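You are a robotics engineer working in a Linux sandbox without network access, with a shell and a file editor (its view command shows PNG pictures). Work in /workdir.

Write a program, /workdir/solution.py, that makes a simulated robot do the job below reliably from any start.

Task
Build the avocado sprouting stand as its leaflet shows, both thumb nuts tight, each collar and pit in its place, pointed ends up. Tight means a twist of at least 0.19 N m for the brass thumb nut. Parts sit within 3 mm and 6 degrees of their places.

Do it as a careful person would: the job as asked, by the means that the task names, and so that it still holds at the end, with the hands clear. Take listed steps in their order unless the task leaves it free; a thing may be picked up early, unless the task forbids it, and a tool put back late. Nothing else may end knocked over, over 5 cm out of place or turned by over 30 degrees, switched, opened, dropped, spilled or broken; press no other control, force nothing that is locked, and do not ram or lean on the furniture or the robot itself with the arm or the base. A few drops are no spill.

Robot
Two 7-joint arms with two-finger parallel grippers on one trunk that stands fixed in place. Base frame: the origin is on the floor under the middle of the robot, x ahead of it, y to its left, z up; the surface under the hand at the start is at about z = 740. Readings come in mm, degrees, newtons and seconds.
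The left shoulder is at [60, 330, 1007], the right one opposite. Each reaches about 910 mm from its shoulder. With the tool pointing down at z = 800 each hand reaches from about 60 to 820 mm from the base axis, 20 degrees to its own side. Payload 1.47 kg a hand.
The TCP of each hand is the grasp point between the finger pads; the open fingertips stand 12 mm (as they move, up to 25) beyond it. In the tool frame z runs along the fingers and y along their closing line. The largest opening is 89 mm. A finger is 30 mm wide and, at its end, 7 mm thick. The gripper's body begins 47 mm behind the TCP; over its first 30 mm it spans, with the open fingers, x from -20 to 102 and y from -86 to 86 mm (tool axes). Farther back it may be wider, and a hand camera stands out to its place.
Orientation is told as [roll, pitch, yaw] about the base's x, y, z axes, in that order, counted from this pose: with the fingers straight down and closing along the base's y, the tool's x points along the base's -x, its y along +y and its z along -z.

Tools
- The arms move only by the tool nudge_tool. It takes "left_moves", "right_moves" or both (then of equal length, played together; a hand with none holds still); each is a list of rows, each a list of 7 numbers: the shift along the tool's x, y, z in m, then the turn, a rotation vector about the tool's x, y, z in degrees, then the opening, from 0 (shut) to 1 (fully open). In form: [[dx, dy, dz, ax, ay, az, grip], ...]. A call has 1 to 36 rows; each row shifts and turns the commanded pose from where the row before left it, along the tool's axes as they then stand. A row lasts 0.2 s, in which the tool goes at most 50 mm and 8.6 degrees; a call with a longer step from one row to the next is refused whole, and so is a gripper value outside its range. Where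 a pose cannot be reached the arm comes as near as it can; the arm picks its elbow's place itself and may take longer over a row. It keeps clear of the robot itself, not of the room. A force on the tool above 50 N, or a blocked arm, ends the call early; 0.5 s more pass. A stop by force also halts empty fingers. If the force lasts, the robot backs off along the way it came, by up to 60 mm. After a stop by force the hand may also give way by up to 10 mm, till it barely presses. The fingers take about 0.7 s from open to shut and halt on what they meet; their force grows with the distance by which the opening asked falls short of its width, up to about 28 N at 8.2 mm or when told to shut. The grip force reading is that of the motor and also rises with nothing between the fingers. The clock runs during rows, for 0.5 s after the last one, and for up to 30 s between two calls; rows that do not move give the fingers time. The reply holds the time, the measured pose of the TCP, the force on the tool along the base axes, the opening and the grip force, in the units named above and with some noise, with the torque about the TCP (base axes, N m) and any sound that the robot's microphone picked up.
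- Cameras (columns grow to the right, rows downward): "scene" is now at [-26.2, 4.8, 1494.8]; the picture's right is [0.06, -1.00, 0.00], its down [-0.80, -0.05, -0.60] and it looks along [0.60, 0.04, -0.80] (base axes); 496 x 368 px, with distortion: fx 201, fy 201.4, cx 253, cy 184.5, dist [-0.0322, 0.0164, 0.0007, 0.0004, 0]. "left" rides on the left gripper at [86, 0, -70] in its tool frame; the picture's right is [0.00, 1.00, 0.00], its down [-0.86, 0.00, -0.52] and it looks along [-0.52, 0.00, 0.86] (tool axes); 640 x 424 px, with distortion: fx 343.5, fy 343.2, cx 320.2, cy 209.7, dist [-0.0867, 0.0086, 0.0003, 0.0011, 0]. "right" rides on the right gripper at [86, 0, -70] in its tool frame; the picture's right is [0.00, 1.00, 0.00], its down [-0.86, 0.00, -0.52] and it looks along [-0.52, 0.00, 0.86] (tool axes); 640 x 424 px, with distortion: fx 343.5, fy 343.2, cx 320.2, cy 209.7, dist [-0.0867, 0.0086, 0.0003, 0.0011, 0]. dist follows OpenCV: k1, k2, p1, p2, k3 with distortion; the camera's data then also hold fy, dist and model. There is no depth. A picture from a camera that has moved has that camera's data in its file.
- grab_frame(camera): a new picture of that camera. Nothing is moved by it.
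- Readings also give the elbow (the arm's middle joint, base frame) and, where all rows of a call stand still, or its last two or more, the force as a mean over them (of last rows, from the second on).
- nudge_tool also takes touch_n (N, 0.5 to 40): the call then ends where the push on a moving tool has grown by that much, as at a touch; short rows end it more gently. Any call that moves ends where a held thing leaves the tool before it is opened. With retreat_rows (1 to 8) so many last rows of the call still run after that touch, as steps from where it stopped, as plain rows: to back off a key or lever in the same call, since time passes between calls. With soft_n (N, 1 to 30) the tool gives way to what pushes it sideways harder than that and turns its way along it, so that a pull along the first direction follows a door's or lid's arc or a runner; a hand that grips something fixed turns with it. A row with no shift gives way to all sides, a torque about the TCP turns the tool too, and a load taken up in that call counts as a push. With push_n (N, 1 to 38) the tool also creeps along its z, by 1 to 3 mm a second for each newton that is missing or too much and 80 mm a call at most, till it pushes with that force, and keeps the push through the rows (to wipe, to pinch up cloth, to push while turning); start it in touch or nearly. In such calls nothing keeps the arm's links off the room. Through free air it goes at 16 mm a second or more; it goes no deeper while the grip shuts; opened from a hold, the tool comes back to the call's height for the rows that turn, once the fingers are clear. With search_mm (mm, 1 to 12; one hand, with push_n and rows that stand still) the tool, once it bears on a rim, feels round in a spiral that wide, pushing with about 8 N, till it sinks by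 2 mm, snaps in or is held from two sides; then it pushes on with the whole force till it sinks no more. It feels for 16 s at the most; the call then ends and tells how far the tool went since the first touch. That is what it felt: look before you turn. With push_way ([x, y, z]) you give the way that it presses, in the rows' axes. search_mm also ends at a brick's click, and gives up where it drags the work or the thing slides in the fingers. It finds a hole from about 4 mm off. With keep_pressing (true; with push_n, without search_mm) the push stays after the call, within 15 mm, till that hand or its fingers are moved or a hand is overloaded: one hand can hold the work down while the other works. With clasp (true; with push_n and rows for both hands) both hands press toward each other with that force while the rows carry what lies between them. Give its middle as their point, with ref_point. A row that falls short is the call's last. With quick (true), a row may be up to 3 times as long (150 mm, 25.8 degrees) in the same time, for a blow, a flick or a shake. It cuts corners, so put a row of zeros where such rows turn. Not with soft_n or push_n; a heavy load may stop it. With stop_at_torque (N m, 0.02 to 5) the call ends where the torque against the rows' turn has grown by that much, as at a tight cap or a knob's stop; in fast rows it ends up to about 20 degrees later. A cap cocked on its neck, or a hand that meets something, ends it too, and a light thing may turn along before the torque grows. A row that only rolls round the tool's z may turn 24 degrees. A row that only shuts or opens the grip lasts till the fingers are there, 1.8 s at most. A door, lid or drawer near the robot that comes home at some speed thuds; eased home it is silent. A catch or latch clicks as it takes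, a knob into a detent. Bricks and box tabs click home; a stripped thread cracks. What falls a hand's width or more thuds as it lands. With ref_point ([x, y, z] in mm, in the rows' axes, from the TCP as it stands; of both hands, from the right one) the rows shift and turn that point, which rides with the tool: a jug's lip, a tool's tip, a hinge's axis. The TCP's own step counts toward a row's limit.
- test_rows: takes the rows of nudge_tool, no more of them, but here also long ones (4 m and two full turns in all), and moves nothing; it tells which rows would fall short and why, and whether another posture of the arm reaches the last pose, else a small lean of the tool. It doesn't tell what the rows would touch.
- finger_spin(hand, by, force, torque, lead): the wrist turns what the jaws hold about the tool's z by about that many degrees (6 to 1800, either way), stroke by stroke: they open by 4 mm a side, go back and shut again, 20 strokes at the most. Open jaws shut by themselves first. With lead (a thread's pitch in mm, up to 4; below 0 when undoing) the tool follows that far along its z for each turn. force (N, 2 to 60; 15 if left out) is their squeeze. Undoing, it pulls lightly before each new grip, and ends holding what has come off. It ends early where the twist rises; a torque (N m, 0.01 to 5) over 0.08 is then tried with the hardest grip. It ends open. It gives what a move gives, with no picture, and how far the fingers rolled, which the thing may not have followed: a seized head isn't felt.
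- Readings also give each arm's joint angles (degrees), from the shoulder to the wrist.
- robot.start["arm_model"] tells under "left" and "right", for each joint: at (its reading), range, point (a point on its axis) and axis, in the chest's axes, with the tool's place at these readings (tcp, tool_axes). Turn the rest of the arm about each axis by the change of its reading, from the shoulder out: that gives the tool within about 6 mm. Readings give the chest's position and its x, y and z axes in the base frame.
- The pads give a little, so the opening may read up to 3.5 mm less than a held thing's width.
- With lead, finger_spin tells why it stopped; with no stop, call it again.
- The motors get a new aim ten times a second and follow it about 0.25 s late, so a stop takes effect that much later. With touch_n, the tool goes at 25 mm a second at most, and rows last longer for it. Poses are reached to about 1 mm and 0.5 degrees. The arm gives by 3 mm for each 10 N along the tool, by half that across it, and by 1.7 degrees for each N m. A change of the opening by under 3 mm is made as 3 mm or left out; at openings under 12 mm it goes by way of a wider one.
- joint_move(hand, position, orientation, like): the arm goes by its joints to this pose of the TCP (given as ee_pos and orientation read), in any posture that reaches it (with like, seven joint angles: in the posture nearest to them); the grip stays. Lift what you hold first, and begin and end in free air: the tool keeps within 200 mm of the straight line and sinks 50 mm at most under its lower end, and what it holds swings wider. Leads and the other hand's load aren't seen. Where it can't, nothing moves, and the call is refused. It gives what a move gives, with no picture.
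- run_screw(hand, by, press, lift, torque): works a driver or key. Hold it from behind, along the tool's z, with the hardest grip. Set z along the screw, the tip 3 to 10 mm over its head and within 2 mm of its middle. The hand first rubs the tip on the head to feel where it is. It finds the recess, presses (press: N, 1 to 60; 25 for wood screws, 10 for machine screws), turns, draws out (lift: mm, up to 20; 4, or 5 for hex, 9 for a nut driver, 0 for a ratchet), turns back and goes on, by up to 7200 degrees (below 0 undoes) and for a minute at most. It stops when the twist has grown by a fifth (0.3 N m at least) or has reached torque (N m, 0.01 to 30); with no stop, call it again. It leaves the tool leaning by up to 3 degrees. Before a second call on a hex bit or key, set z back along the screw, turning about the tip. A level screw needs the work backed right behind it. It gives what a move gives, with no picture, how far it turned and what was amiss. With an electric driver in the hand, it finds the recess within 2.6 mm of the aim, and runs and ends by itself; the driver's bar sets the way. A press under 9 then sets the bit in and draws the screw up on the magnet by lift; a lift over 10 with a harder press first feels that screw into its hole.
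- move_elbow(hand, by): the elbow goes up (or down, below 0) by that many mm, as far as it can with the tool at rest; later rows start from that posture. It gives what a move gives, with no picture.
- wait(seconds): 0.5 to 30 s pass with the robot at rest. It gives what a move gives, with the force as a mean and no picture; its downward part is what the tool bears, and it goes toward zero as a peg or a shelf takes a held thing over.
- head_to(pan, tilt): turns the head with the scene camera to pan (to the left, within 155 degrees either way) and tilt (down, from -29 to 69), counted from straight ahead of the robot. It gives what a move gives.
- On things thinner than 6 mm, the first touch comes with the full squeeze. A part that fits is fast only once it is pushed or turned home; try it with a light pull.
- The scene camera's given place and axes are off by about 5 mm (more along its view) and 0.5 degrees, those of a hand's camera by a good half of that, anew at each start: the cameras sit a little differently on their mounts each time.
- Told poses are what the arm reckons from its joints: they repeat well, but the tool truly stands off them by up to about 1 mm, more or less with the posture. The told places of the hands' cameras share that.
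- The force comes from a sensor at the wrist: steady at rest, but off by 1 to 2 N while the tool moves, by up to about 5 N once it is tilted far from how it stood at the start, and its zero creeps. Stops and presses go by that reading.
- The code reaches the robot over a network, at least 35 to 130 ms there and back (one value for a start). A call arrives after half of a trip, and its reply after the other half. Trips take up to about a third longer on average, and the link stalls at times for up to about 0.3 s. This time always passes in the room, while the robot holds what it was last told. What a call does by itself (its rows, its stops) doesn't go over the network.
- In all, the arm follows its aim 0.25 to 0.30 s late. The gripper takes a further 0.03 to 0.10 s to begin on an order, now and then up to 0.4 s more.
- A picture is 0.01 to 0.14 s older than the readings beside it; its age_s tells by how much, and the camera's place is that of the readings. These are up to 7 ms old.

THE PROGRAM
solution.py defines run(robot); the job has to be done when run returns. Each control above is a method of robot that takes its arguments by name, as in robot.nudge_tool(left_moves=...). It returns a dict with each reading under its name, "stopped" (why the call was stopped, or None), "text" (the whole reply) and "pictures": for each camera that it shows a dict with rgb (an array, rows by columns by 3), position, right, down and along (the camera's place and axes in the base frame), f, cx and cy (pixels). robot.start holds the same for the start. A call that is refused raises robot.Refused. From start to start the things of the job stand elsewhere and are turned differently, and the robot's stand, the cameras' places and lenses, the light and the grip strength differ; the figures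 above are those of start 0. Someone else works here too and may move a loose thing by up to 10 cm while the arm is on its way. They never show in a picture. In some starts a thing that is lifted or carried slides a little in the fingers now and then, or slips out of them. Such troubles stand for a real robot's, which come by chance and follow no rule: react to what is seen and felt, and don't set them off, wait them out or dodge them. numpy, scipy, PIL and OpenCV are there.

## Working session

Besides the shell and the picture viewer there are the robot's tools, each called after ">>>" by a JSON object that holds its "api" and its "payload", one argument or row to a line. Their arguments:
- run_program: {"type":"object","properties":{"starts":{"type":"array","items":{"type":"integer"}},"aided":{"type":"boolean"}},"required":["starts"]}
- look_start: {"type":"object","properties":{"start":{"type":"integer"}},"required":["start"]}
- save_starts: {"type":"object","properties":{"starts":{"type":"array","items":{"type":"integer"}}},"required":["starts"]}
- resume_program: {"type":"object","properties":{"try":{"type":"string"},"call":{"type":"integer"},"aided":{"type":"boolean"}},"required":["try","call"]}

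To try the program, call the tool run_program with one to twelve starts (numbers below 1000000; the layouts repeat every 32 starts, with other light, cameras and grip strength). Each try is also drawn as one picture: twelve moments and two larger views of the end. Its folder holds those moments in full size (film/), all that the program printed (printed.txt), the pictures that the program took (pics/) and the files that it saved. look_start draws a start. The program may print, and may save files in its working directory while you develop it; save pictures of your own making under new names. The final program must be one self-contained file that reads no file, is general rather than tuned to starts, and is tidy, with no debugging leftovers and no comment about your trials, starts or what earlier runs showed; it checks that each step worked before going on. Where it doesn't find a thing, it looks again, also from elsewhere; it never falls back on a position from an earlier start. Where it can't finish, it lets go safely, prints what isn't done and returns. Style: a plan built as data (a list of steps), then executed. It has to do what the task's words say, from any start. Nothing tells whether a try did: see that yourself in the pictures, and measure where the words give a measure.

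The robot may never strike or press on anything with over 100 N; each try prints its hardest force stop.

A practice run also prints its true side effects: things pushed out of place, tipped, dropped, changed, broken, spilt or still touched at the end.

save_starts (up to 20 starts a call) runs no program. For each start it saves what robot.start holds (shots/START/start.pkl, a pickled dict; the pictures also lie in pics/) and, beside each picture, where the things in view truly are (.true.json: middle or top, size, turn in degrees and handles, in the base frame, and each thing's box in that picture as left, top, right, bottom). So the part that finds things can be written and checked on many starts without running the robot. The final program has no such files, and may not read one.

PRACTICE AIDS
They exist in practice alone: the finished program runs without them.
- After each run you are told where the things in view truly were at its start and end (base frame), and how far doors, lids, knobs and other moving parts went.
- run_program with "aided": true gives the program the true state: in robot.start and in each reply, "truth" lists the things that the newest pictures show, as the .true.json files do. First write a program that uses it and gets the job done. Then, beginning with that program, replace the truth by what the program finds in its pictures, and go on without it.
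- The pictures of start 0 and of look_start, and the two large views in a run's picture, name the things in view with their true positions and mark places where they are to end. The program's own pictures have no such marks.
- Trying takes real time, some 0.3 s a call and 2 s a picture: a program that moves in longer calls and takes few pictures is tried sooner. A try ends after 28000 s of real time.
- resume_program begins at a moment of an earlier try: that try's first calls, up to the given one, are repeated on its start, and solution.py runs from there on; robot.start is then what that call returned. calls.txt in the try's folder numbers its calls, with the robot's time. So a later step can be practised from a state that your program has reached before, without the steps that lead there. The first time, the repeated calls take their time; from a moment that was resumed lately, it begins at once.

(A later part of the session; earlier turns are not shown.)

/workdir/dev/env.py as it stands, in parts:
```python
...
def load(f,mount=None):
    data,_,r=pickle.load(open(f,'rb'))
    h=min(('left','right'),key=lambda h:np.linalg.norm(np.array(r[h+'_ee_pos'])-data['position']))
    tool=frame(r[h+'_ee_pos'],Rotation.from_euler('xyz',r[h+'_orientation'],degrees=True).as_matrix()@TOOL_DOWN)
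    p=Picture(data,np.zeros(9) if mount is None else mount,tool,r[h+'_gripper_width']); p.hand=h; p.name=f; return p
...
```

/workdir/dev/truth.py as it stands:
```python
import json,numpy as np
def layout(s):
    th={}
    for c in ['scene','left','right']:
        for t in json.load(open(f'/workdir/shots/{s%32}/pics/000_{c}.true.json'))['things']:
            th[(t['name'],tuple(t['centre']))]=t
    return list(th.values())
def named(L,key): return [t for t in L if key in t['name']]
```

View /workdir/runs/058_start625/film.png

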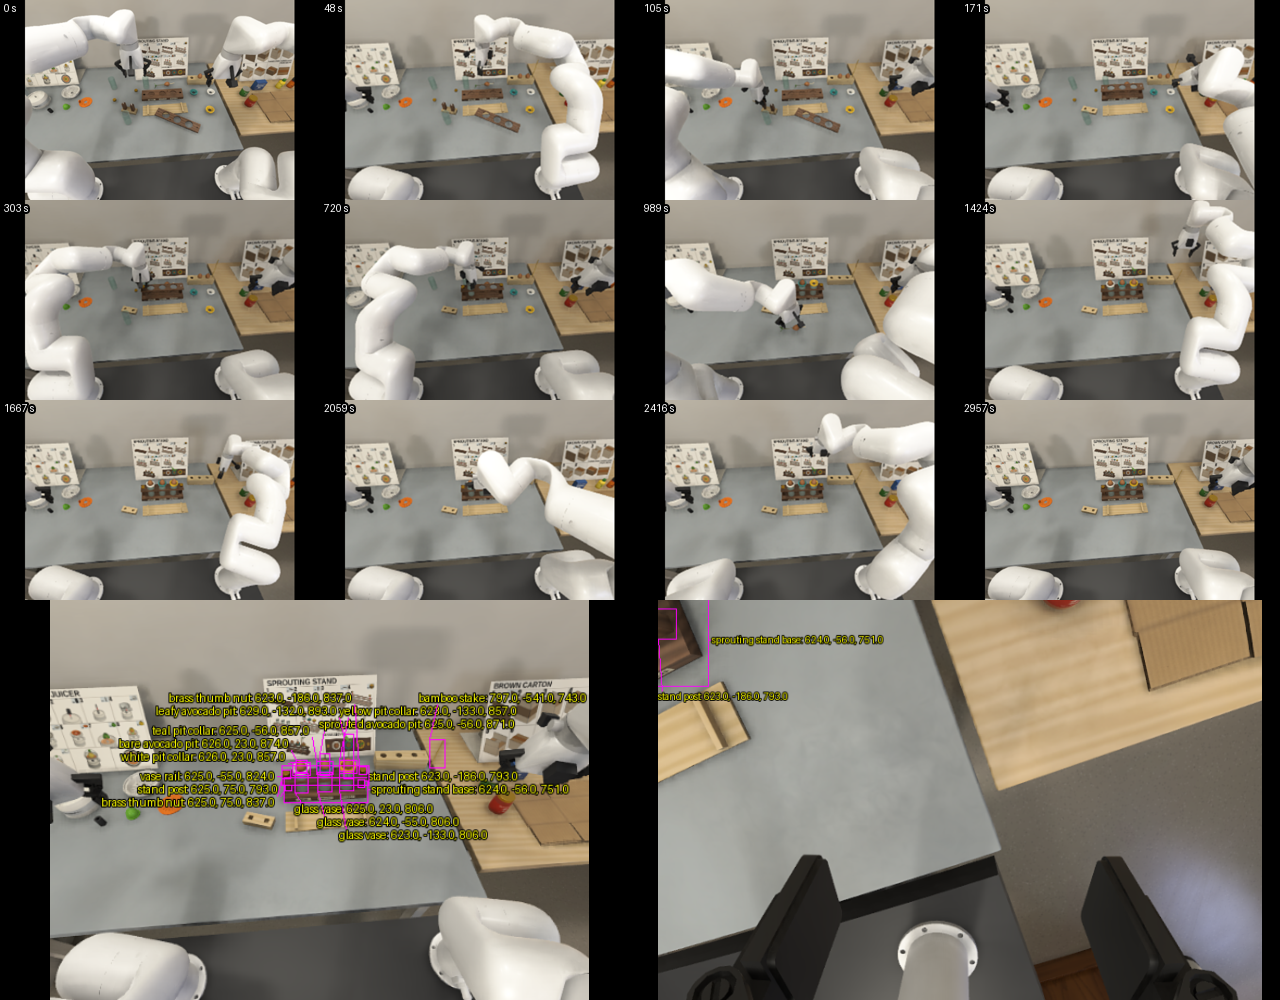

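```bash
cd /workdir && cat dev/mont.py dev/env.py dev/t_tip2.py dev/leans.py; python - <<'E'
import glob,json,numpy as np
for f in sorted(glob.glob('runs/058_start625/pics/*.json'),key=lambda s:int(s.split('/')[-1].split('_')[0])):
    n=int(f.split('/')[-1].split('_')[0])
    if 480<n<740:
        d=json.load(open(f)); print(f.split('/')[-1], np.round(d['position'],1) if 'position' in d else d, np.round(d['along'],2))
E
```

```text
import sys,pickle,cv2,numpy as np
# usage: mont.py out cols scale files...
out,cols,sc=sys.argv[1],int(sys.argv[2]),float(sys.argv[3])
ims=[]
for f in sys.argv[4:]:
    crop=None
    if ':' in f: f,c=f.split(':'); crop=list(map(int,c.split(',')))
    im=pickle.load(open(f,'rb'))[0]['rgb'][:,:,::-1] if f.endswith('pkl') else cv2.imread(f)
    if crop: im=im[crop[1]:crop[3],crop[0]:crop[2]]
    im=cv2.resize(np.ascontiguousarray(im),None,fx=sc,fy=sc,interpolation=cv2.INTER_CUBIC if sc>1 else cv2.INTER_AREA)
    cv2.putText(im,f.split('/')[-1][:-4],(4,14),0,0.5,(0,0,255),1); ims.append(im)
H=max(i.shape[0] for i in ims);W=max(i.shape[1] for i in ims)
ims=[np.pad(i,((0,H-i.shape[0]),(0,W-i.shape[1]),(0,0))) for i in ims]
while len(ims)%cols: ims.append(np.zeros_like(ims[0]))
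cv2.imwrite(out,np.vstack([np.hstack(ims[i:i+cols]) for i in range(0,len(ims),cols)]))
import sys,glob,pickle,os,time,json
sys.path.insert(0,'/workdir/dev')
for _f in sorted(glob.glob('/workdir/'+os.environ.get('SRC','src')+'/*.py')): exec(compile(open(_f).read(),_f,'exec'))
from truth import layout,named
np.set_printoptions(precision=2,suppress=True,linewidth=200)
def load(f,mount=None):
    data,_,r=pickle.load(open(f,'rb'))
    h=min(('left','right'),key=lambda h:np.linalg.norm(np.array(r[h+'_ee_pos'])-data['position']))
    tool=frame(r[h+'_ee_pos'],Rotation.from_euler('xyz',r[h+'_orientation'],degrees=True).as_matrix()@TOOL_DOWN)
    p=Picture(data,np.zeros(9) if mount is None else mount,tool,r[h+'_gripper_width']); p.hand=h; p.name=f; return p
def draw(p,pose,edges,matches=None,scale=2,im=None):
    if im is None: im=cv2.resize(p.rgb[:,:,::-1].copy(),None,fx=scale,fy=scale,interpolation=cv2.INTER_CUBIC)
    f=lambda u:(int((u[0]+.5)*scale),int((u[1]+.5)*scale))
    for e in edges:
        for u in p.pixels(moved(pose,e.points)): cv2.circle(im,f(np.clip(u,-5000,5000)),1,(0,255,0),-1)
    if matches is not None:
        for u in matches.targets: cv2.circle(im,f(u),1,(0,0,255),-1)
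    return im
def tile(ims,cols,out='/workdir/pics/m.png'):
    H=max(i.shape[0] for i in ims);W=max(i.shape[1] for i in ims)
    ims=[np.pad(i,((0,H-i.shape[0]),(0,W-i.shape[1]),(0,0))) for i in ims]
    while len(ims)%cols: ims.append(np.zeros_like(ims[0]))
    cv2.imwrite(out,np.vstack([np.hstack(ims[i:i+cols]) for i in range(0,len(ims),cols)]))
def dd(s): return f'/workdir/runs/007_start33' if s==33 else f'/workdir/runs/008_start{s}'
SURV=(33,34,35,39,41,42,48,50,55)
def survey(s,cal=False,names=('near','far','midfar','midnear')):
    C=pickle.load(open('/workdir/dev/cal.pkl','rb')); out=[]
    for h in ('left','right'):
        m=np.r_[C[(s,h)][0],0,0,0] if cal else np.zeros(9)
        out+=[load(f'{dd(s)}/{h}_{n}.pkl',m) for n in names if os.path.exists(f'{dd(s)}/{h}_{n}.pkl')]
    return out
KIND={k:v for k,v in list(globals().items()) if isinstance(v,Kind)}; KIND.update(COLLARS); KIND.update(PITS)
def lp(run,n):
    d=pickle.load(open(glob.glob(f'/workdir/runs/{run}*/p{n:03d}.pkl')[0],'rb')); T=d['told']
    p=Picture(dict(rgb=d['rgb'],right=T[:3,0],down=T[:3,1],along=T[:3,2],position=T[:3,3],f=d['focal'][0],fy=d['focal'][1],cx=d['centre'][0],cy=d['centre'][1],dist=d['distortion']),d['mount'],d['told_tool'],d['opening'])
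    p.truth=d.get('truth'); p.truth=p.truth['things'] if isinstance(p.truth,dict) else p.truth; p.call=d.get('call'); p.held=d['held']; p.things=d['things']; p.n=n; p.hand=d['hand']; return p
def six(T): return np.r_[T[:3,3],rotation_vector(T[:3,:3])]

def scene_of(p):
    S=Scene()
    for n,T,g in p.things:
        t=S.add(KIND[n],T); t.goal=g; t.name=n
        if n=='BASE': S.base=t
    return S
def pics(run): return sorted(int(f[-7:-4]) for f in glob.glob(glob.glob(f'/workdir/runs/{run}*')[0]+'/p[0-9]*.pkl'))
exec(open('/workdir/dev/env.py').read())
out=[]
class H: 
    def pad(s): return frame((0,0,0))
for a in sys.argv[2:]:
    run,n=a.split(':'); n=int(n); p=lp(run,n); pose=p.tool@p.held[1]
    ahead = unit((p.eye - pose[:3, 3]) * (1, 1, 0))
    along, across = np.arange(-30, 24, 0.25), np.arange(-6, 6.1, 0.25)
    pixels = p.pixels(pose[:3, 3] + along[:, None, None] * ahead + across[:, None] * np.cross(ahead, UP))
    straw = p.sample(p.layer("straw"), pixels, -1.0)
    h=H(); h.hold=p.held[1]; Builder.sight_tip(None,h,p); d=(p.tool@h.hold-pose)[:3,3]; print(a,d, p.sample(p.tones[1],pixels)[[60,90,110],24])
    im=np.hstack([p.sample(p.rgb,pixels)[...,::-1],np.dstack([np.clip(straw*400,0,255)]*2+[(straw>0.13)*255]).astype(np.uint8)])
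    im=cv2.resize(im,None,fx=2,fy=2); cv2.putText(im,a[-7:],(4,14),0,.5,(255,255,255)); cv2.circle(im,(int(49+8*d@np.cross(ahead,UP)),int(240+8*d@ahead)),3,(255,0,0),-1); out.append(im)
tile(out,int(sys.argv[1]))
import sys,glob,json,pickle; sys.path.insert(0,'/workdir')
from solution import *
from multiprocessing import Pool
cv2.setNumThreads(1)
def seats(s):
    class R: start=pickle.load(open(f'/workdir/shots/{s}/start.pkl','rb'))
    L=Link(R); return [inverse(Hand(L,n,k).told)@Picture(R.start['pictures'][n],np.zeros(9)).told for n,k in (('left',1),('right',-1))]
def load(f,mounts,S):
    d=json.load(open(f[:-3]+'json')); d['rgb']=cv2.imread(f)[:,:,::-1].copy(); i=int(f.endswith('right.png'))
    p=Picture(d,mounts[i],None,FULL_OPENING); p.told_tool=p.told@inverse(S[i]); p.file=f; return p
def calibrated(s):
    r=glob.glob(f'/workdir/runs/0[45]?_start{s}')[-1]; fs=sorted(glob.glob(r+'/pics/*.png'))[3:]; mounts=[np.zeros(9),np.zeros(9)]; S=seats(s)
    ps=[load(f,mounts,S) for f in fs[:16]]; b=Scene().chart(ps[:8]).find_base()[0]
    b,ag=calibrate(ps[8:]+ps[2:4]+ps[6:8],mounts,flat(*b[:2,3],TABLE,heading(b[:,0])))
    return fs,mounts,S,ag
def setup(l):
    g=[np.array(x.split(),float) for x in l.split('|')]; s=int(g[0][0]); C=g[4].reshape(3,2)
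    fs,mounts,S,ag=calibrated(s); ps=[load(f,mounts,S) for f in fs[-6:]]
    sc=Scene(list(PARTS.values())); sc.base=sc.add(BASE,flat(*g[0][1:3],TABLE,g[0][3]))
    for pl in PARTS.values(): sc.add(pl.kind,sc.base.pose@pl.goal).goal=pl.goal
    for k,c in zip(COLLARS.values(),C): sc.built(k)[0].pose=flat(*c,TABLE+COLLAR_Z)
    pairs=sorted([ps[:2],ps[2:4],ps[4:]],key=lambda q:sum((inverse(sc.base.pose)@p.told_tool)[0,3] for p in q))
    return s,ag,sc,C,pairs
def one(l):
    s,ag,sc,C,pairs=setup(l); out=[]
    for k,c,mine in zip(PITS.values(),C,pairs):
        pose,m=sc.views(mine,sc.built(k)[0]).study(k,flat(*c,TABLE+PIT_Z),(1,1,1,8,8,8))
        out.append('| lean %4.1f fit %.1f '%(tilt(pose),m))
    return s,ag,out
if __name__=='__main__':
  with Pool(4) as P:
    for s,ag,o in P.imap(one,open('/workdir/dev/ends.txt').readlines()): print(s,'cal %.2f'%ag,*o,flush=True)
485_right.json [ 622.4 -239.2 1042.1] [ 0.01  0.78 -0.63]
487_right.json [ 689.8 -214.9 1041.3] [-0.49  0.6  -0.63]
489_right.json [ 624.3  -29.6 1040.9] [-0.01 -0.78 -0.62]
492_right.json [ 556.5  -54.1 1041.8] [ 0.49 -0.6  -0.63]
494_right.json [ 800.5 -464.9 1094.2] [-0.35  0.09 -0.93]
497_right.json [ 801.6 -467.4 1038.6] [-0.35  0.1  -0.93]
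499_right.json [ 801.6 -467.4 1038.8] [-0.35  0.1  -0.93]
502_right.json [ 643.2 -160.5 1131.8] [-0.    0.3  -0.95]
538_right.json [ 647.1 -163.3 1126.1] [-0.01  0.34 -0.94]
573_right.json [ 646.4 -165.  1125.6] [-0.    0.35 -0.94]
609_right.json [ 806.9 -469.8 1086.2] [-0.4   0.12 -0.91]
646_right.json [ 672.8 -524.7 1083.2] [ 0.18  0.49 -0.86]
648_right.json [ 786.9 -457.9 1083. ] [-0.51  0.09 -0.86]
650_right.json [ 701.6 -357.1 1083.6] [ 0.   -0.52 -0.86]
655_left.json [ 468.8  443.2 1151.8] [-0. -0. -1.]
657_left.json [ 759.8  442.4 1150.7] [-0. -0. -1.]
659_left.json [ 708.5  163.  1152.7] [ 0. -0. -1.]
661_left.json [ 468.6  163.2 1151.4] [ 0. -0. -1.]
664_right.json [ 470.9 -440.4 1150.7] [-0. -0. -1.]
666_right.json [ 761.5 -440.1 1149.5] [-0.01 -0.   -1.  ]
668_right.json [ 710.4 -160.8 1149.5] [-0. -0. -1.]
670_right.json [ 469.9 -160.8 1149.6] [ 0.  0. -1.]
672_right.json [ 674.3 -524.9 1081.5] [ 0.17  0.49 -0.85]
675_right.json [ 788.  -457.6 1082.2] [-0.51  0.09 -0.86]
677_right.json [ 702.4 -356.9 1081.6] [ 0.01 -0.52 -0.86]
679_right.json [ 702.  -356.7 1083.4] [ 0.   -0.52 -0.86]
681_right.json [ 786.9 -457.9 1083.6] [-0.51  0.09 -0.86]
683_right.json [ 673.  -524.5 1083.3] [ 0.18  0.49 -0.86]
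686_left.json [ 408.9  393.7 1151.2] [-0. -0. -1.]
690_left.json [ 699.   391.8 1152.1] [-0. -0. -1.]
692_left.json [ 649.8  112.3 1151.5] [-0. -0. -1.]
694_left.json [ 409.4  112.4 1151.4] [-0. -0. -1.]
697_right.json [ 410.3 -389.8 1151.2] [ 0. -0. -1.]
699_right.json [ 700.7 -390.7 1149. ] [-0.01 -0.   -1.  ]
701_right.json [ 651.8 -111.5 1149.6] [-0.01 -0.   -1.  ]
703_right.json [ 412.1 -111.4 1150.2] [-0. -0. -1.]
706_left.json [ 489.6  280.7 1151. ] [-0. -0. -1.]
708_left.json [ 780.2  281.6 1151.4] [-0.  0. -1.]
710_left.json [ 730.3    1.9 1150.2] [-0.  0. -1.]
712_left.json [ 488.5    2.8 1150.8] [ 0.  0. -1.]
716_right.json [ 490.8 -279.5 1149.8] [-0. -0. -1.]
718_right.json [ 781.  -280.  1149.8] [-0. -0. -1.]
720_right.json [ 7.306e+02 -1.000e-01  1.151e+03] [ 0. -0. -1.]
722_right.json [ 4.9070e+02 -2.0000e-01  1.1503e+03] [ 0.  0. -1.]
724_right.json [ 705.2 -581.   894.2] [ 0.21  0.47 -0.85]
728_right.json [ 824.9 -522.2  896.5] [-0.5   0.13 -0.86]
730_right.json [ 748.7 -417.   878.3] [-0.03 -0.52 -0.86]
735_left.json [ 449.1  331.9 1150.8] [ 0. -0. -1.]
737_left.json [ 739.4  332.4 1153. ] [ 0. -0. -1.]
739_left.json [ 689.3   52.  1151.1] [ 0.  0. -1.]
```

```bash
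cd /workdir && P=runs/058_start625/pics; python dev/mont.py pics/m.png 3 2 $P/499_right.png:200,100,440,424 $P/502_right.png:200,100,440,424 $P/538_right.png:200,100,440,424 $P/573_right.png:200,100,440,424 $P/609_right.png:200,100,440,424 $P/648_right.png:200,100,440,424; sed -n 498,545p runs/058_start625/calls.txt | awk '{printf "%s %s %s | ", $1,$2,$4}'
```

```text
498 1229.5 nudge_tool | 499 1230.6 nudge_tool | 500 1232.0 nudge_tool | 501 1233.2 nudge_tool | 502 1234.8 nudge_tool | 503 1235.9 nudge_tool | 504 1237.4 nudge_tool | 505 1238.5 nudge_tool | 506 1239.9 nudge_tool | 507 1240.8 nudge_tool | 508 1242.3 nudge_tool | 509 1243.6 nudge_tool | 510 1245.2 nudge_tool | 511 1246.2 nudge_tool | 512 1247.8 nudge_tool | 513 1248.7 nudge_tool | 514 1250.3 nudge_tool | 515 1251.4 nudge_tool | 516 1253.0 nudge_tool | 517 1254.3 nudge_tool | 518 1255.6 nudge_tool | 519 1256.6 nudge_tool | 520 1258.1 nudge_tool | 521 1259.2 nudge_tool | 522 1260.8 nudge_tool | 523 1261.8 nudge_tool | 524 1263.3 nudge_tool | 525 1264.3 nudge_tool | 526 1267.6 nudge_tool | 527 1267.7 grab_frame | 528 1268.8 nudge_tool | 529 1272.5 nudge_tool | 530 1273.6 nudge_tool | 531 1275.2 nudge_tool | 532 1276.2 nudge_tool | 533 1277.6 nudge_tool | 534 1278.6 nudge_tool | 535 1280.1 nudge_tool | 536 1281.1 nudge_tool | 537 1282.6 nudge_tool | 538 1283.5 nudge_tool | 539 1285.0 nudge_tool | 540 1286.1 nudge_tool | 541 1287.7 nudge_tool | 542 1289.4 nudge_tool | 543 1291.1 nudge_tool | 544 1292.8 nudge_tool | 545 1294.2 nudge_tool | 
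```

View /workdir/pics/m.png

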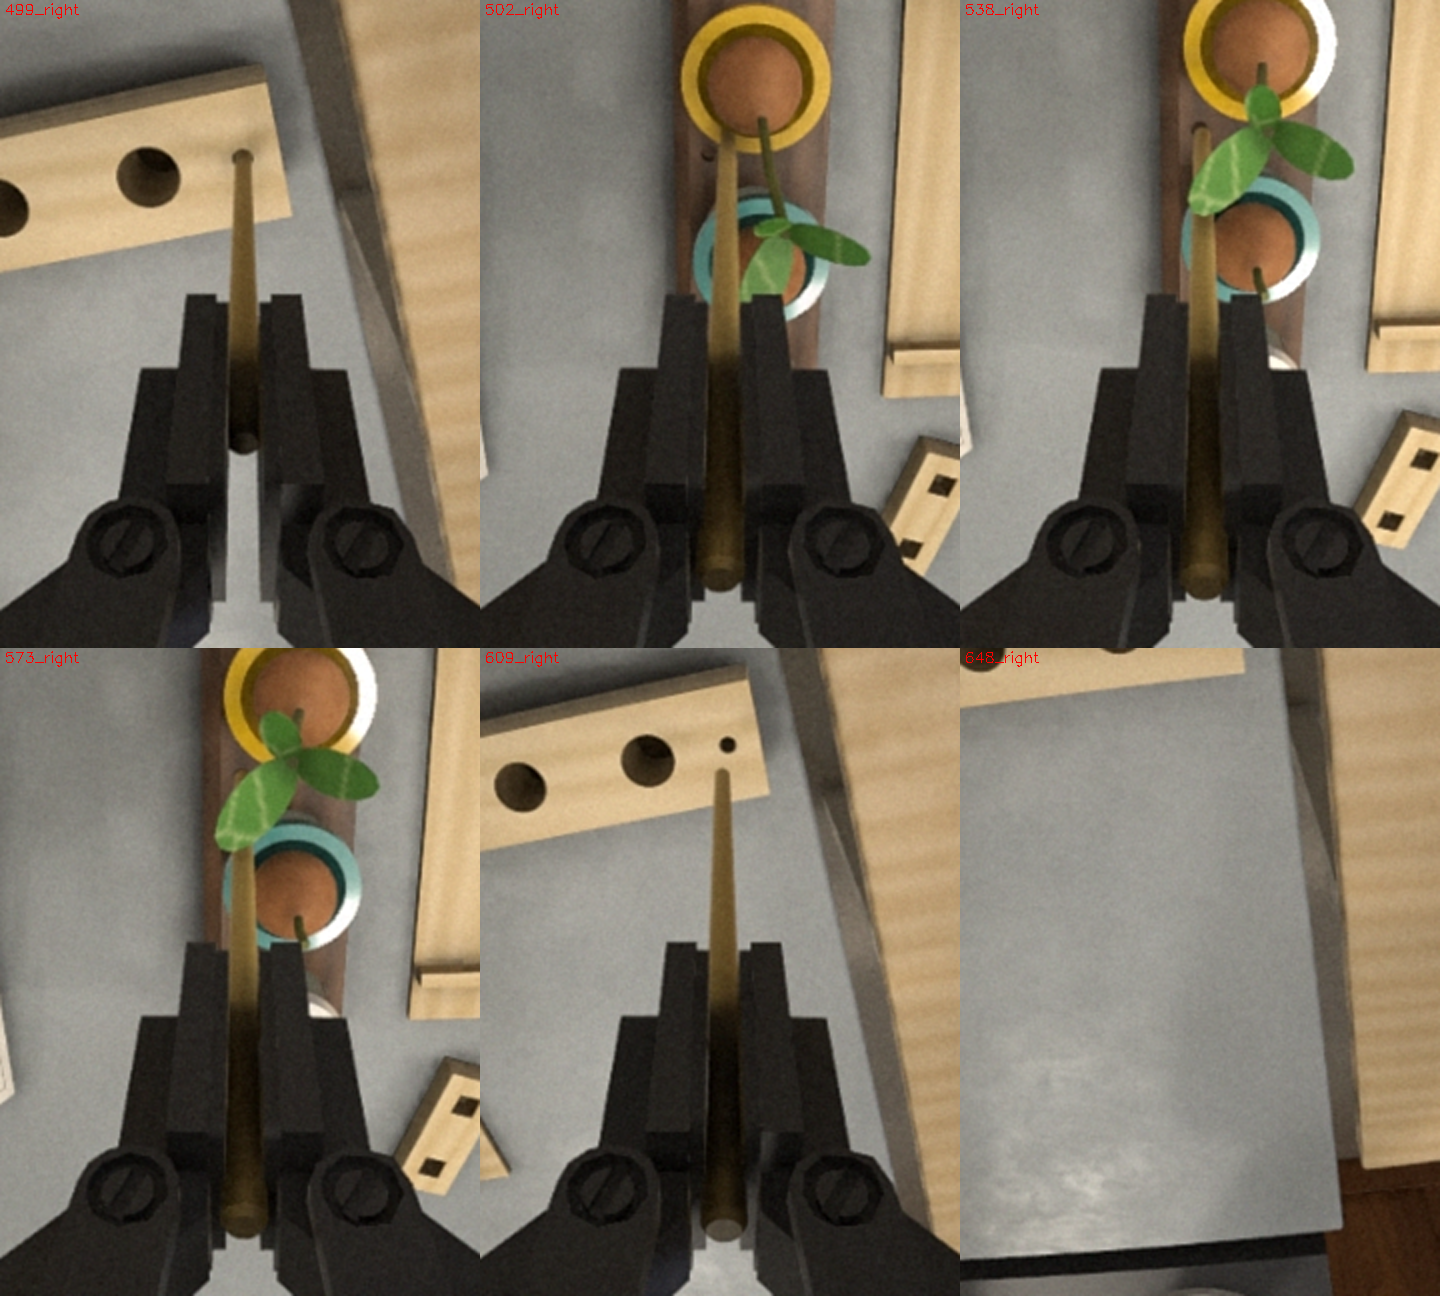

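>>> {"api": "save_starts", "payload": {
  "starts": [612,613,614,615,616,617,619,620,621,622,623,624,625,626,627,628,629,630,631,635]
}}

```text
shots/612: start.pkl, pics/000_scene.true.json, pics/000_right.true.json, pics/000_left.true.json
shots/613: start.pkl, pics/000_scene.true.json, pics/000_right.true.json, pics/000_left.true.json
shots/614: start.pkl, pics/000_scene.true.json, pics/000_right.true.json, pics/000_left.true.json
shots/615: start.pkl, pics/000_scene.true.json, pics/000_right.true.json, pics/000_left.true.json
shots/616: start.pkl, pics/000_scene.true.json, pics/000_right.true.json, pics/000_left.true.json
shots/617: start.pkl, pics/000_scene.true.json, pics/000_right.true.json, pics/000_left.true.json
shots/619: start.pkl, pics/000_scene.true.json, pics/000_right.true.json, pics/000_left.true.json
shots/620: start.pkl, pics/000_scene.true.json, pics/000_right.true.json, pics/000_left.true.json
shots/621: start.pkl, pics/000_scene.true.json, pics/000_right.true.json, pics/000_left.true.json
shots/622: start.pkl, pics/000_scene.true.json, pics/000_right.true.json, pics/000_left.true.json
shots/623: start.pkl, pics/000_scene.true.json, pics/000_right.true.json, pics/000_left.true.json
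shots/624: start.pkl, pics/000_scene.true.json, pics/000_right.true.json, pics/000_left.true.json
shots/625: start.pkl, pics/000_scene.true.json, pics/000_right.true.json, pics/000_left.true.json
shots/626: start.pkl, pics/000_scene.true.json, pics/000_right.true.json, pics/000_left.true.json
shots/627: start.pkl, pics/000_scene.true.json, pics/000_right.true.json, pics/000_left.true.json
shots/628: start.pkl, pics/000_scene.true.json, pics/000_right.true.json, pics/000_left.true.json
shots/629: start.pkl, pics/000_scene.true.json, pics/000_right.true.json, pics/000_left.true.json
shots/630: start.pkl, pics/000_scene.true.json, pics/000_right.true.json, pics/000_left.true.json
shots/631: start.pkl, pics/000_scene.true.json, pics/000_right.true.json, pics/000_left.true.json
shots/635: start.pkl, pics/000_scene.true.json, pics/000_right.true.json, pics/000_left.true.json
```

```bash
cd /workdir && cat src/50_hand.py src/60_scene.py
```

```text
# ---------------------------------------------------------------- one arm


class Hand:
    """An arm with its gripper and camera."""

    def __init__(self, link, name, side):
        self.link, self.name, self.side = link, name, side
        self.shoulder = np.array([60.0, 330.0 * side, 1007.0])
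        self.mount = np.zeros(9)
        self.rest = frame((412, 330 * side, 1046), tool_turn(180, 31))
        self.parking = frame((340, 470 * side, 1070), tool_turn(180 + 20 * side, 15))
        self.meeting = frame((470, 0, 1060), tool_turn(90 * side, 90))
        self.seats = []
        self.aim = self.pose
        self.asked = FULL_OPENING
        self.part = None
        self.hold = None
        self.first_sight = None
        self.origin = None
        self.strained = False
        self.way_out = None

    def reading(self, name):
        return self.link.reply[f"{self.name}_{name}"]

    @property
    def told(self):
        turn = Rotation.from_euler("xyz", self.reading("orientation"), degrees=True).as_matrix()
        return frame(self.reading("ee_pos"), turn @ TOOL_DOWN)

    @property
    def pose(self):
        return shifted(self.told, self.mount[6:])

    @property
    def opening(self):
        return float(self.reading("gripper_width"))

    @property
    def force(self):
        return np.array(self.reading("ft_force"), float)

    @property
    def joints(self):
        return np.array(self.reading("joint angles"), float)

    def pad(self):
        """The middle between the pads in the tool's frame, with y across them and z as far down as may be."""
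        down = unit(-self.pose[2, :3] * (1, 0, 1))
        return frame((0, 0, finger_reach(self.opening) - 10), np.array([np.cross((0, 1, 0), down), (0, 1, 0), down]).T)

    def cramped(self):
        """Whether the elbow has wandered so far that a joint may run out of travel."""
        sideways = abs(np.prod(np.sin(np.radians(self.joints[1:3]))))
        return self.strained or sideways > 0.45 or bool((np.abs(self.joints[[0, 2, 4]]) > (100, 100, 60)).any())

    def wrist(self, tool):
        flange = tool[:3, 3] - WRIST_BACK * tool[:3, 2]
        inward = unit((self.shoulder - flange) * (1, 1, 0))
        lean = tool[:3, 2] - UP
        return flange + WRIST_ASIDE * (inward - lean * (inward @ tool[:3, 2]) / max(1 - tool[2, 2], 0.1))

    def forearm(self, tool):
        """The wrist's pose, with x along the forearm as flat as that may lie."""
        wrist = self.wrist(tool)
        way = self.shoulder + 130 * UP - wrist
        return flat(*wrist, heading(way)) @ frame(turn=swing((1, 0, 0), (np.linalg.norm(way[:2]), 0, way[2])))

    def spare_reach(self, tool):
        return ARM_SPAN - float(np.linalg.norm(self.wrist(tool) - self.shoulder))

    def bearing(self, tool):
        return heading(tool[:3, 3] - WRIST_BACK * tool[:3, 2] - self.shoulder)

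    def twist(self, tool):
        """About where the last joint stands at this pose; it ends near 175 degrees either way."""
        return wrap(tool_angles(tool[:3, :3])[0] - self.bearing(tool) - 180)

    def within_reach(self, tool, spare=8.0):
        """The pose, drawn toward the shoulder as far as the arm's length demands."""
        for _ in range(4):
            lack = spare - self.spare_reach(tool)
            if lack <= 0.2:
                break
            tool = shifted(tool, 1.05 * lack * unit((self.shoulder - self.wrist(tool)) * (1, 1, 0)))
        return tool

    def clear_of_shoulder(self, tool):
        outward = (tool[:3, 3] - WRIST_BACK * tool[:3, 2] - self.shoulder) * (1, 1, 0)
        return shifted(tool, max(0.0, 240 - np.linalg.norm(outward)) * unit(outward))

    def leg(self, start, end, stride):
        """Like line, but drawn in wherever the wrist would swing out of the arm's reach."""
        spare = min(15.0, self.spare_reach(start), self.spare_reach(end))
        return [self.within_reach(pose, spare) for pose in self.line(start, end, stride)]

    def through(self, corners, stride=42.0):
        legs = [self.leg(a, b, stride) for a, b in zip(corners, corners[1:]) if np.abs(a - b).max() > 1e-3]
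        return sum(legs, []) or corners[-1:]

    def climb(self, pose, height, spare, inward=0.0):
        """Poses from this one up to a height: at first straight, then drawn in till the arm has so much reach to spare."""
        rise = height - pose[2, 3]
        shares = np.linspace(0, 1, math.ceil(rise / 38) + 1)[1:]
        return [pose] + [self.within_reach(shifted(pose, (-inward * share ** 2, 0, rise * share)), 3 + (spare - 3) * share ** 2)
                         for share in shares]

    def line(self, start, end, stride=45.0, count=None):
        """Poses from start to end, turning the way that the last joint allows."""
        a, b = tool_angles(start[:3, :3]), tool_angles(end[:3, :3])
        around = self.twist(end) - self.twist(start) + wrap(self.bearing(end) - self.bearing(start))
        b[0] = a[0] + (wrap(b[0] - a[0]) if abs(wrap(b[0] - a[0])) < 20 else around)
        shift = end[:3, 3] - start[:3, 3]
        count = count or math.ceil(max(1, np.linalg.norm(shift) / stride, np.linalg.norm(b - a) / 8))
        return [frame(start[:3, 3] + shift * k, tool_turn(*(a + (b - a) * k))) for k in np.arange(1, count + 1) / count]

    def rows(self, path, start=None):
        rows, last = [], self.aim if start is None else start
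        grip = float(np.clip(self.asked / FULL_OPENING, 0, 1))
        for pose in path:
            step = inverse(last) @ pose
            count = math.ceil(max(np.linalg.norm(step[:3, 3]) / 49, np.linalg.norm(rotation_vector(step[:3, :3])) / 8.5, 0.5))
            for k in range(1, count + 1):
                nearer = pose if k == count else last @ frame(step[:3, 3] / (count - k + 1),
                                                              rotation(rotation_vector(step[:3, :3]) / (count - k + 1)))
                piece = inverse(last) @ nearer
                rows.append([*map(float, piece[:3, 3] / 1000), *map(float, rotation_vector(piece[:3, :3])), grip])
                last, step = nearer, inverse(nearer) @ pose
        return rows

    def play(self, path, **options):
        """Send the tool through the poses. Gives why it was stopped, or None."""
        rows = self.rows(path)
        for first in range(0, len(rows), 36):
            stopped = self.link.call("nudge_tool", **{f"{self.name}_moves": rows[first:first + 36]}, **options)["stopped"]
            if stopped:
                break
        way = unit((path[-1] - [self.aim, *path][-2])[:3, 3]) * bool(stopped)
        reached = shifted(path[-1], way * (way @ (self.pose - path[-1])[:3, 3]))
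        miss = as_six(inverse(reached) @ self.pose)
        near = np.linalg.norm(miss[:3]) < 5 and np.linalg.norm(miss[3:]) < 2
        self.aim = reached @ offset(0.4 * miss) if near else self.pose
        return stopped

    def reset(self):
        """Go to the resting pose in a posture that leaves the wrist room to turn either way."""
        self.link.call("joint_move", hand=self.name, position=self.rest[:3, 3].tolist(), orientation=[0, 31, 180],
                       like=[0, -50, 0, 155, 0, 44, 0])
        self.aim, self.strained = self.pose, False

    def move(self, goal, stride=45.0, **options):
        return self.play(self.line(self.aim, goal, stride), **options)

    def set_opening(self, width):
        self.asked = float(np.clip(width, 0, FULL_OPENING))
        self.link.call("nudge_tool", **{f"{self.name}_moves": self.rows([self.aim] * 2)})

    def picture(self):
        data = self.link.robot.grab_frame(camera=self.name)["pictures"][self.name]
        picture = Picture(data, self.mount, self.told, self.opening)
        self.seats.append(as_six(inverse(self.told) @ picture.told))
        picture.told_tool = picture.told @ inverse(offset(np.median(self.seats, 0)))
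        if self.part:
            self.part.pose = picture.tool @ self.hold
        return picture


class Link:
    """The robot, with its latest readings."""

    def __init__(self, robot):
        self.robot = robot
        self.reply = robot.start

    def call(self, control, **arguments):
        try:
            self.reply = getattr(self.robot, control)(**arguments)
        except self.robot.Refused as refusal:
            raise Trouble(f"{control} was refused: {refusal}") from refusal
        return self.reply
# ---------------------------------------------------------------- what stands where


class Thing:
    """Something on the table; a part has a goal in the base's frame once it is built in.

    The rail's pose is upright even if it is overturned, which only its stake hole tells.
    """

    def __init__(self, kind, pose, doubtful=False):
        self.kind, self.pose = kind, pose
        self.goal = None
        self.doubtful, self.lost, self.overturned = doubtful, False, False
        self.bounded = None

    @property
    def movable(self):
        return self.goal is None and self.kind in STOCK and not self.lost

    def bounds(self):
        """The lowest and highest corner of a box around each of its solids."""
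        if self.bounded is not self.pose:
            corners = [moved(self.pose, solid.corners) for solid in self.kind.solids]
            self.boxes, self.bounded = [(points.min(0), points.max(0)) for points in corners], self.pose
        return self.boxes


class Scene:
    def __init__(self, places=()):
        self.places = places
        self.things = []
        self.shadows = []
        self.base = None
        self.table = None
        self.clutter = np.zeros((0, 2))
        self.slid = {kind: np.zeros(3) for kind in (BASE, RACK, HOLDER)}

    def add(self, kind, pose, doubtful=False):
        self.things.append(Thing(kind, pose, doubtful))
        return self.things[-1]

    def loose(self, kind):
        return [thing for thing in self.things if thing.kind is kind and thing.goal is None]

    def riders(self, board):
        """The things that are built into the base or stand in the rack or the posts' holder."""
        if board is self.base:
            return [thing for thing in self.things if thing.goal is not None]
        return [thing for thing in self.things if thing is not board and board.kind in (RACK, HOLDER)
                and board.kind.solids[0].distance(thing.pose[None, :3, 3], board.pose) < -2]

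    def forget(self, part):
        """Drop a thing from the scene. With one that stands in the rack, the rack and all in it go: it may have been shifted.

        A part leaves a shadow, which the hands keep clear of till the part is found again or that spot has been looked at.
        """
        loads = [[rack, *self.riders(rack)] for rack in self.loose(RACK)]
        for thing in next((load for load in loads if part in load), [part]):
            self.things.remove(thing)
            thing.lost = True
            if thing.kind in STOCK:
                self.shadows.append(thing)

    def carry(self, thing, pose):
        """Give a thing a new pose; all that rides on it goes along."""
        change = pose @ inverse(thing.pose)
        for rider in self.riders(thing):
            rider.pose = change @ rider.pose
        thing.pose = pose

    @contextlib.contextmanager
    def carried(self, board, pose):
        """The scene as it would be with a board at another pose."""
        poses = {thing: thing.pose for thing in self.things}
        self.carry(board, pose)
        try:
            yield
        finally:
            for thing, before in poses.items():
                thing.pose = before

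    def boards(self, part):
        """The boards near a part that can be slid away from it."""
        near = self.distances(moved(part.pose, [(0, 0, part.kind.middle)]), part, 110.0)
        return [thing for thing, distance in near.items() if thing.kind in self.slid and -2 < distance < 110]

    def astray(self, kind, step=0.0):
        """By how much a board that is no part of the stand has been slid too far to be left there, after a further step."""
        return max(0.0, float(np.linalg.norm(self.slid[kind] + step)) - SHOVE - 1) if kind in (RACK, HOLDER) else 0.0

    @contextlib.contextmanager
    def cleared(self, gone):
        """The scene as it would be without these things."""
        things, self.things = self.things, [thing for thing in self.things if thing not in gone]
        try:
            yield
        finally:
            self.things = things

    @contextlib.contextmanager
    def filled(self, places):
        """The scene as it will be once these places are filled."""
        with self.cleared(()):
            for place in places:
                for part in self.loose(place.kind)[:1]:
                    self.things.remove(part)
                self.add(place.kind, self.base.pose @ place.goal).goal = place.goal
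            yield

    def distances(self, points, without=None, within=25.0):
        """How far the points keep from each thing that is near them."""
        x, y, z = np.ascontiguousarray(points.T)
        least, most = points.min(0) - within, points.max(0) + within
        result = {}
        for thing in self.things + self.shadows:
            for solid, (low, high) in zip(thing.kind.solids, thing.bounds()) if thing is not without else ():
                if (high > least).all() and (low < most).all():
                    near = ((z < high[2] + within) & (x > low[0] - within) & (x < high[0] + within)
                            & (y > low[1] - within) & (y < high[1] + within))
                    if near.any():
                        result[thing] = min(result.get(thing, within), solid.distance(points[near], thing.pose))
        return result

    def clearance(self, points, without=None):
        return min([points[:, 2].min() - TABLE, 25.0, *self.distances(points, without).values()])

    def headroom(self, forearm, without=None):
        """How far a forearm at this pose keeps from all things."""
        corners = moved(forearm, FOREARM.corners)
        least, most = corners.min(0) - 25, corners.max(0) + 25
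        return min([25.0] + [FOREARM.distance(moved(thing.pose, thing.kind.cloud), forearm) for thing in self.things + self.shadows
                             if thing is not without and any((high > least).all() and (low < most).all() for low, high in thing.bounds())])

    def from_under(self, tool, cloud):
        """Poses from this one on that take the tool's points out from under a leaflet beside it: first up, then sideways."""
        for face in (leaflet.pose @ LEAFLET_FACE for leaflet in self.loose(LEAFLET)):
            aside, (x, y, z) = (inverse(face) @ tool)[0, 3], moved(inverse(face) @ tool, cloud).T
            room = -y / face[2, 1]
            under = (y > 15) & (np.abs(x) < 220) & (z + room * face[2, 2] < 320)
            if under.any() and abs(aside) > 190:
                raised = shifted(tool, np.clip(room[under].min() - 40, 0, 80) * UP)
                return [tool, raised, shifted(raised, math.copysign(230 - np.abs(x[under]).min(), aside) * face[:3, 0])]
        return [tool]

    def inland(self, points):
        """How far the points keep from the table's edge."""
        return min(cv2.pointPolygonTest(self.table, tuple(map(float, point[:2])), True) for point in points)

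    def neighbours(self, poses, without):
        """The loose parts near any of these poses, the nearest first."""
        near = self.distances(np.array([pose[:3, 3] + 30 * UP for pose in poses]), without, 130.0)
        return sorted((thing for thing, distance in near.items() if thing.movable and distance < 130), key=near.get)

    def views(self, pictures, subject, reach=150):
        """The pictures, for finding a thing near where it is known to be."""
        own = (BASE, RAIL) if subject is self.base else ()
        screens = [thing for thing in self.things if thing is not subject and gap(thing.pose, subject.pose) < 400
                   and not (thing.kind in own and thing.goal is not None)]
        return Views(pictures, *[(middle - reach, middle + reach) for middle in subject.pose[:2, 3]], screens)

    def built(self, kind):
        return [thing for thing in self.things if thing.kind is kind and thing.goal is not None]

    def kind_of(self, thing):
        """A thing's kind; the base with its rail on is seen and gripped as the stand."""
        return STAND if thing is self.base and self.built(RAIL) else thing.kind

    def occupant(self, place):
        return next((thing for thing in self.things if thing.goal is place.goal), None)

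    def search(self, views, kind, *supposed):
        """The likeliest pose of a part that may have fallen anywhere, also onto the stand or into it, as (pose, merit)."""
        if kind is STAKE and self.built(RAIL):
            pose, merit = views.leaning_stake(self.base.pose)
            if merit > kind.seen + 0.2:
                return pose, merit
        seats = [self.base.pose @ place.goal for place in self.places if place.kind.layer == kind.layer and not self.occupant(place)]
        for thing in self.things:
            misleading = thing.movable or thing.kind.layer == kind.layer or kind is STAKE
            if misleading and not any(thing.pose is pose for pose in supposed):
                views.hide(thing.kind.shape(thing.pose))
        self.keep_on_table(views)
        poses = [*supposed, *seats, *views.resting_poses(kind, TABLE)]
        views.keep_within(moved(self.base.pose, BASE.solids[0].corners[:4])[:, :2], -5)
        for level in (BASE_HEIGHT, RAIL_TOP)[:1 + len(self.built(RAIL))]:
            poses += views.resting_poses(kind, TABLE + level)
        near = [pose for pose in poses if any(gap(pose, other) < 40 for other in supposed)]
        pose, merit = views.likeliest(kind, near)
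        if merit > kind.seen + 0.4:
            return pose, merit
        return max((pose, merit), views.likeliest(kind, [far for far in poses if not any(far is other for other in near)]), key=second)

    def missing(self, kind):
        return STOCK.get(kind, 1) - sum(thing.kind is kind for thing in self.things)

    def incomplete(self, wanted):
        return any(self.missing(kind) > 0 for kind in (*STOCK, wanted))

    def chart(self, pictures):
        """The pictures, for finding things on the table's top in front of the leaflet."""
        views = Views(pictures)
        if self.base is None:
            self.table = views.table_top()
        self.keep_on_table(views)
        for pose in () if self.loose(LEAFLET) else views.find_leaflet():
            for leaflet in (pose, *views.leaflets_beside(pose)):
                self.add(LEAFLET, leaflet)
            self.keep_on_table(views)
        return views

    def keep_on_table(self, views):
        views.keep_within(self.table, -15)
        for leaflet in self.loose(LEAFLET):
            views.hide(LEAFLET.shape(leaflet.pose))
            views.keep_off(leaflet.pose, (-215, 215), (15, 400))

    def take_stock(self, pictures, mirages=None):
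        """Find all that is not known yet. Gives the new parts.

        A later search is told what has proved false. It also looks for parts that have fallen over,
        and supposes the rack to hold what it does not show clearly.
        """
        views, known = self.chart(pictures), len(self.things)
        for thing in self.things:
            if thing.kind is not REST:
                views.hide(thing.kind.shape(thing.pose))

        def note(kind, search):
            for pose in search(self.missing(kind)) if self.missing(kind) > 0 else ():
                if not any(other.kind is kind and gap(pose, other.pose) < 15 for other in mirages or ()):
                    self.add(kind, pose)
                    if kind is not RACK:
                        views.hide(kind.shape(pose))

        def in_rack(kind, seat):
            seats = [frame((*moved(rack.pose, RACK_SEATS[seat])[:2], TABLE + RACK_SEATS[seat][2])) for rack in self.loose(RACK)]
            fits = [Views(pictures).fit(kind, pose, (10, 10, 0.01, 0.01, 0.01, 10)) for pose in seats]
            return best_of(fits, 0.3) or (seats if mirages is not None else [])

        note(RAIL, lambda count: views.find_rail())
        note(POST, lambda count: views.find(POST, TABLE + HOLDER_FLOOR, count))
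        posts = [post.pose for post in self.loose(POST)]
        if len(posts) == 2 and gap(*posts) < 65:
            note(HOLDER, lambda count: [flat(*(posts[0] + posts[1])[:2, 3] / 2, TABLE, heading(posts[1][:3, 3] - posts[0][:3, 3]))])
        note(RACK, lambda count: views.find_rack())
        for name in ("bare", "sprouted"):
            note(PITS[name], lambda count: in_rack(PITS[name], name))
        note(STAKE, lambda count: in_rack(STAKE, "stake"))
        for rack in self.loose(RACK):
            views.hide(RACK.shape(rack.pose))
        note(PITS["leafy"], lambda count: best_of(views.lying_poses(PITS["leafy"]), 0.2))
        for kind in COLLARS.values():
            note(kind, lambda count: views.find(kind))
        note(NUT, lambda count: views.find(NUT, count=count))
        note(REST, lambda count: views.find(REST, yaws=BOARD_YAWS))
        note(VASE, lambda count: views.find(VASE, count=count))
        for kind in () if mirages is None else STOCK:
            note(kind, lambda count: best_of([self.search(self.chart(pictures), kind)], 0.6))
        for rest in self.loose(REST):
            views.hide(REST.shape(rest.pose))
        self.clutter = views.clutter()
        found = [thing for thing in self.things[known:] if thing.movable]
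        for part in found:
            part.doubtful = mirages is not None
        return found
```

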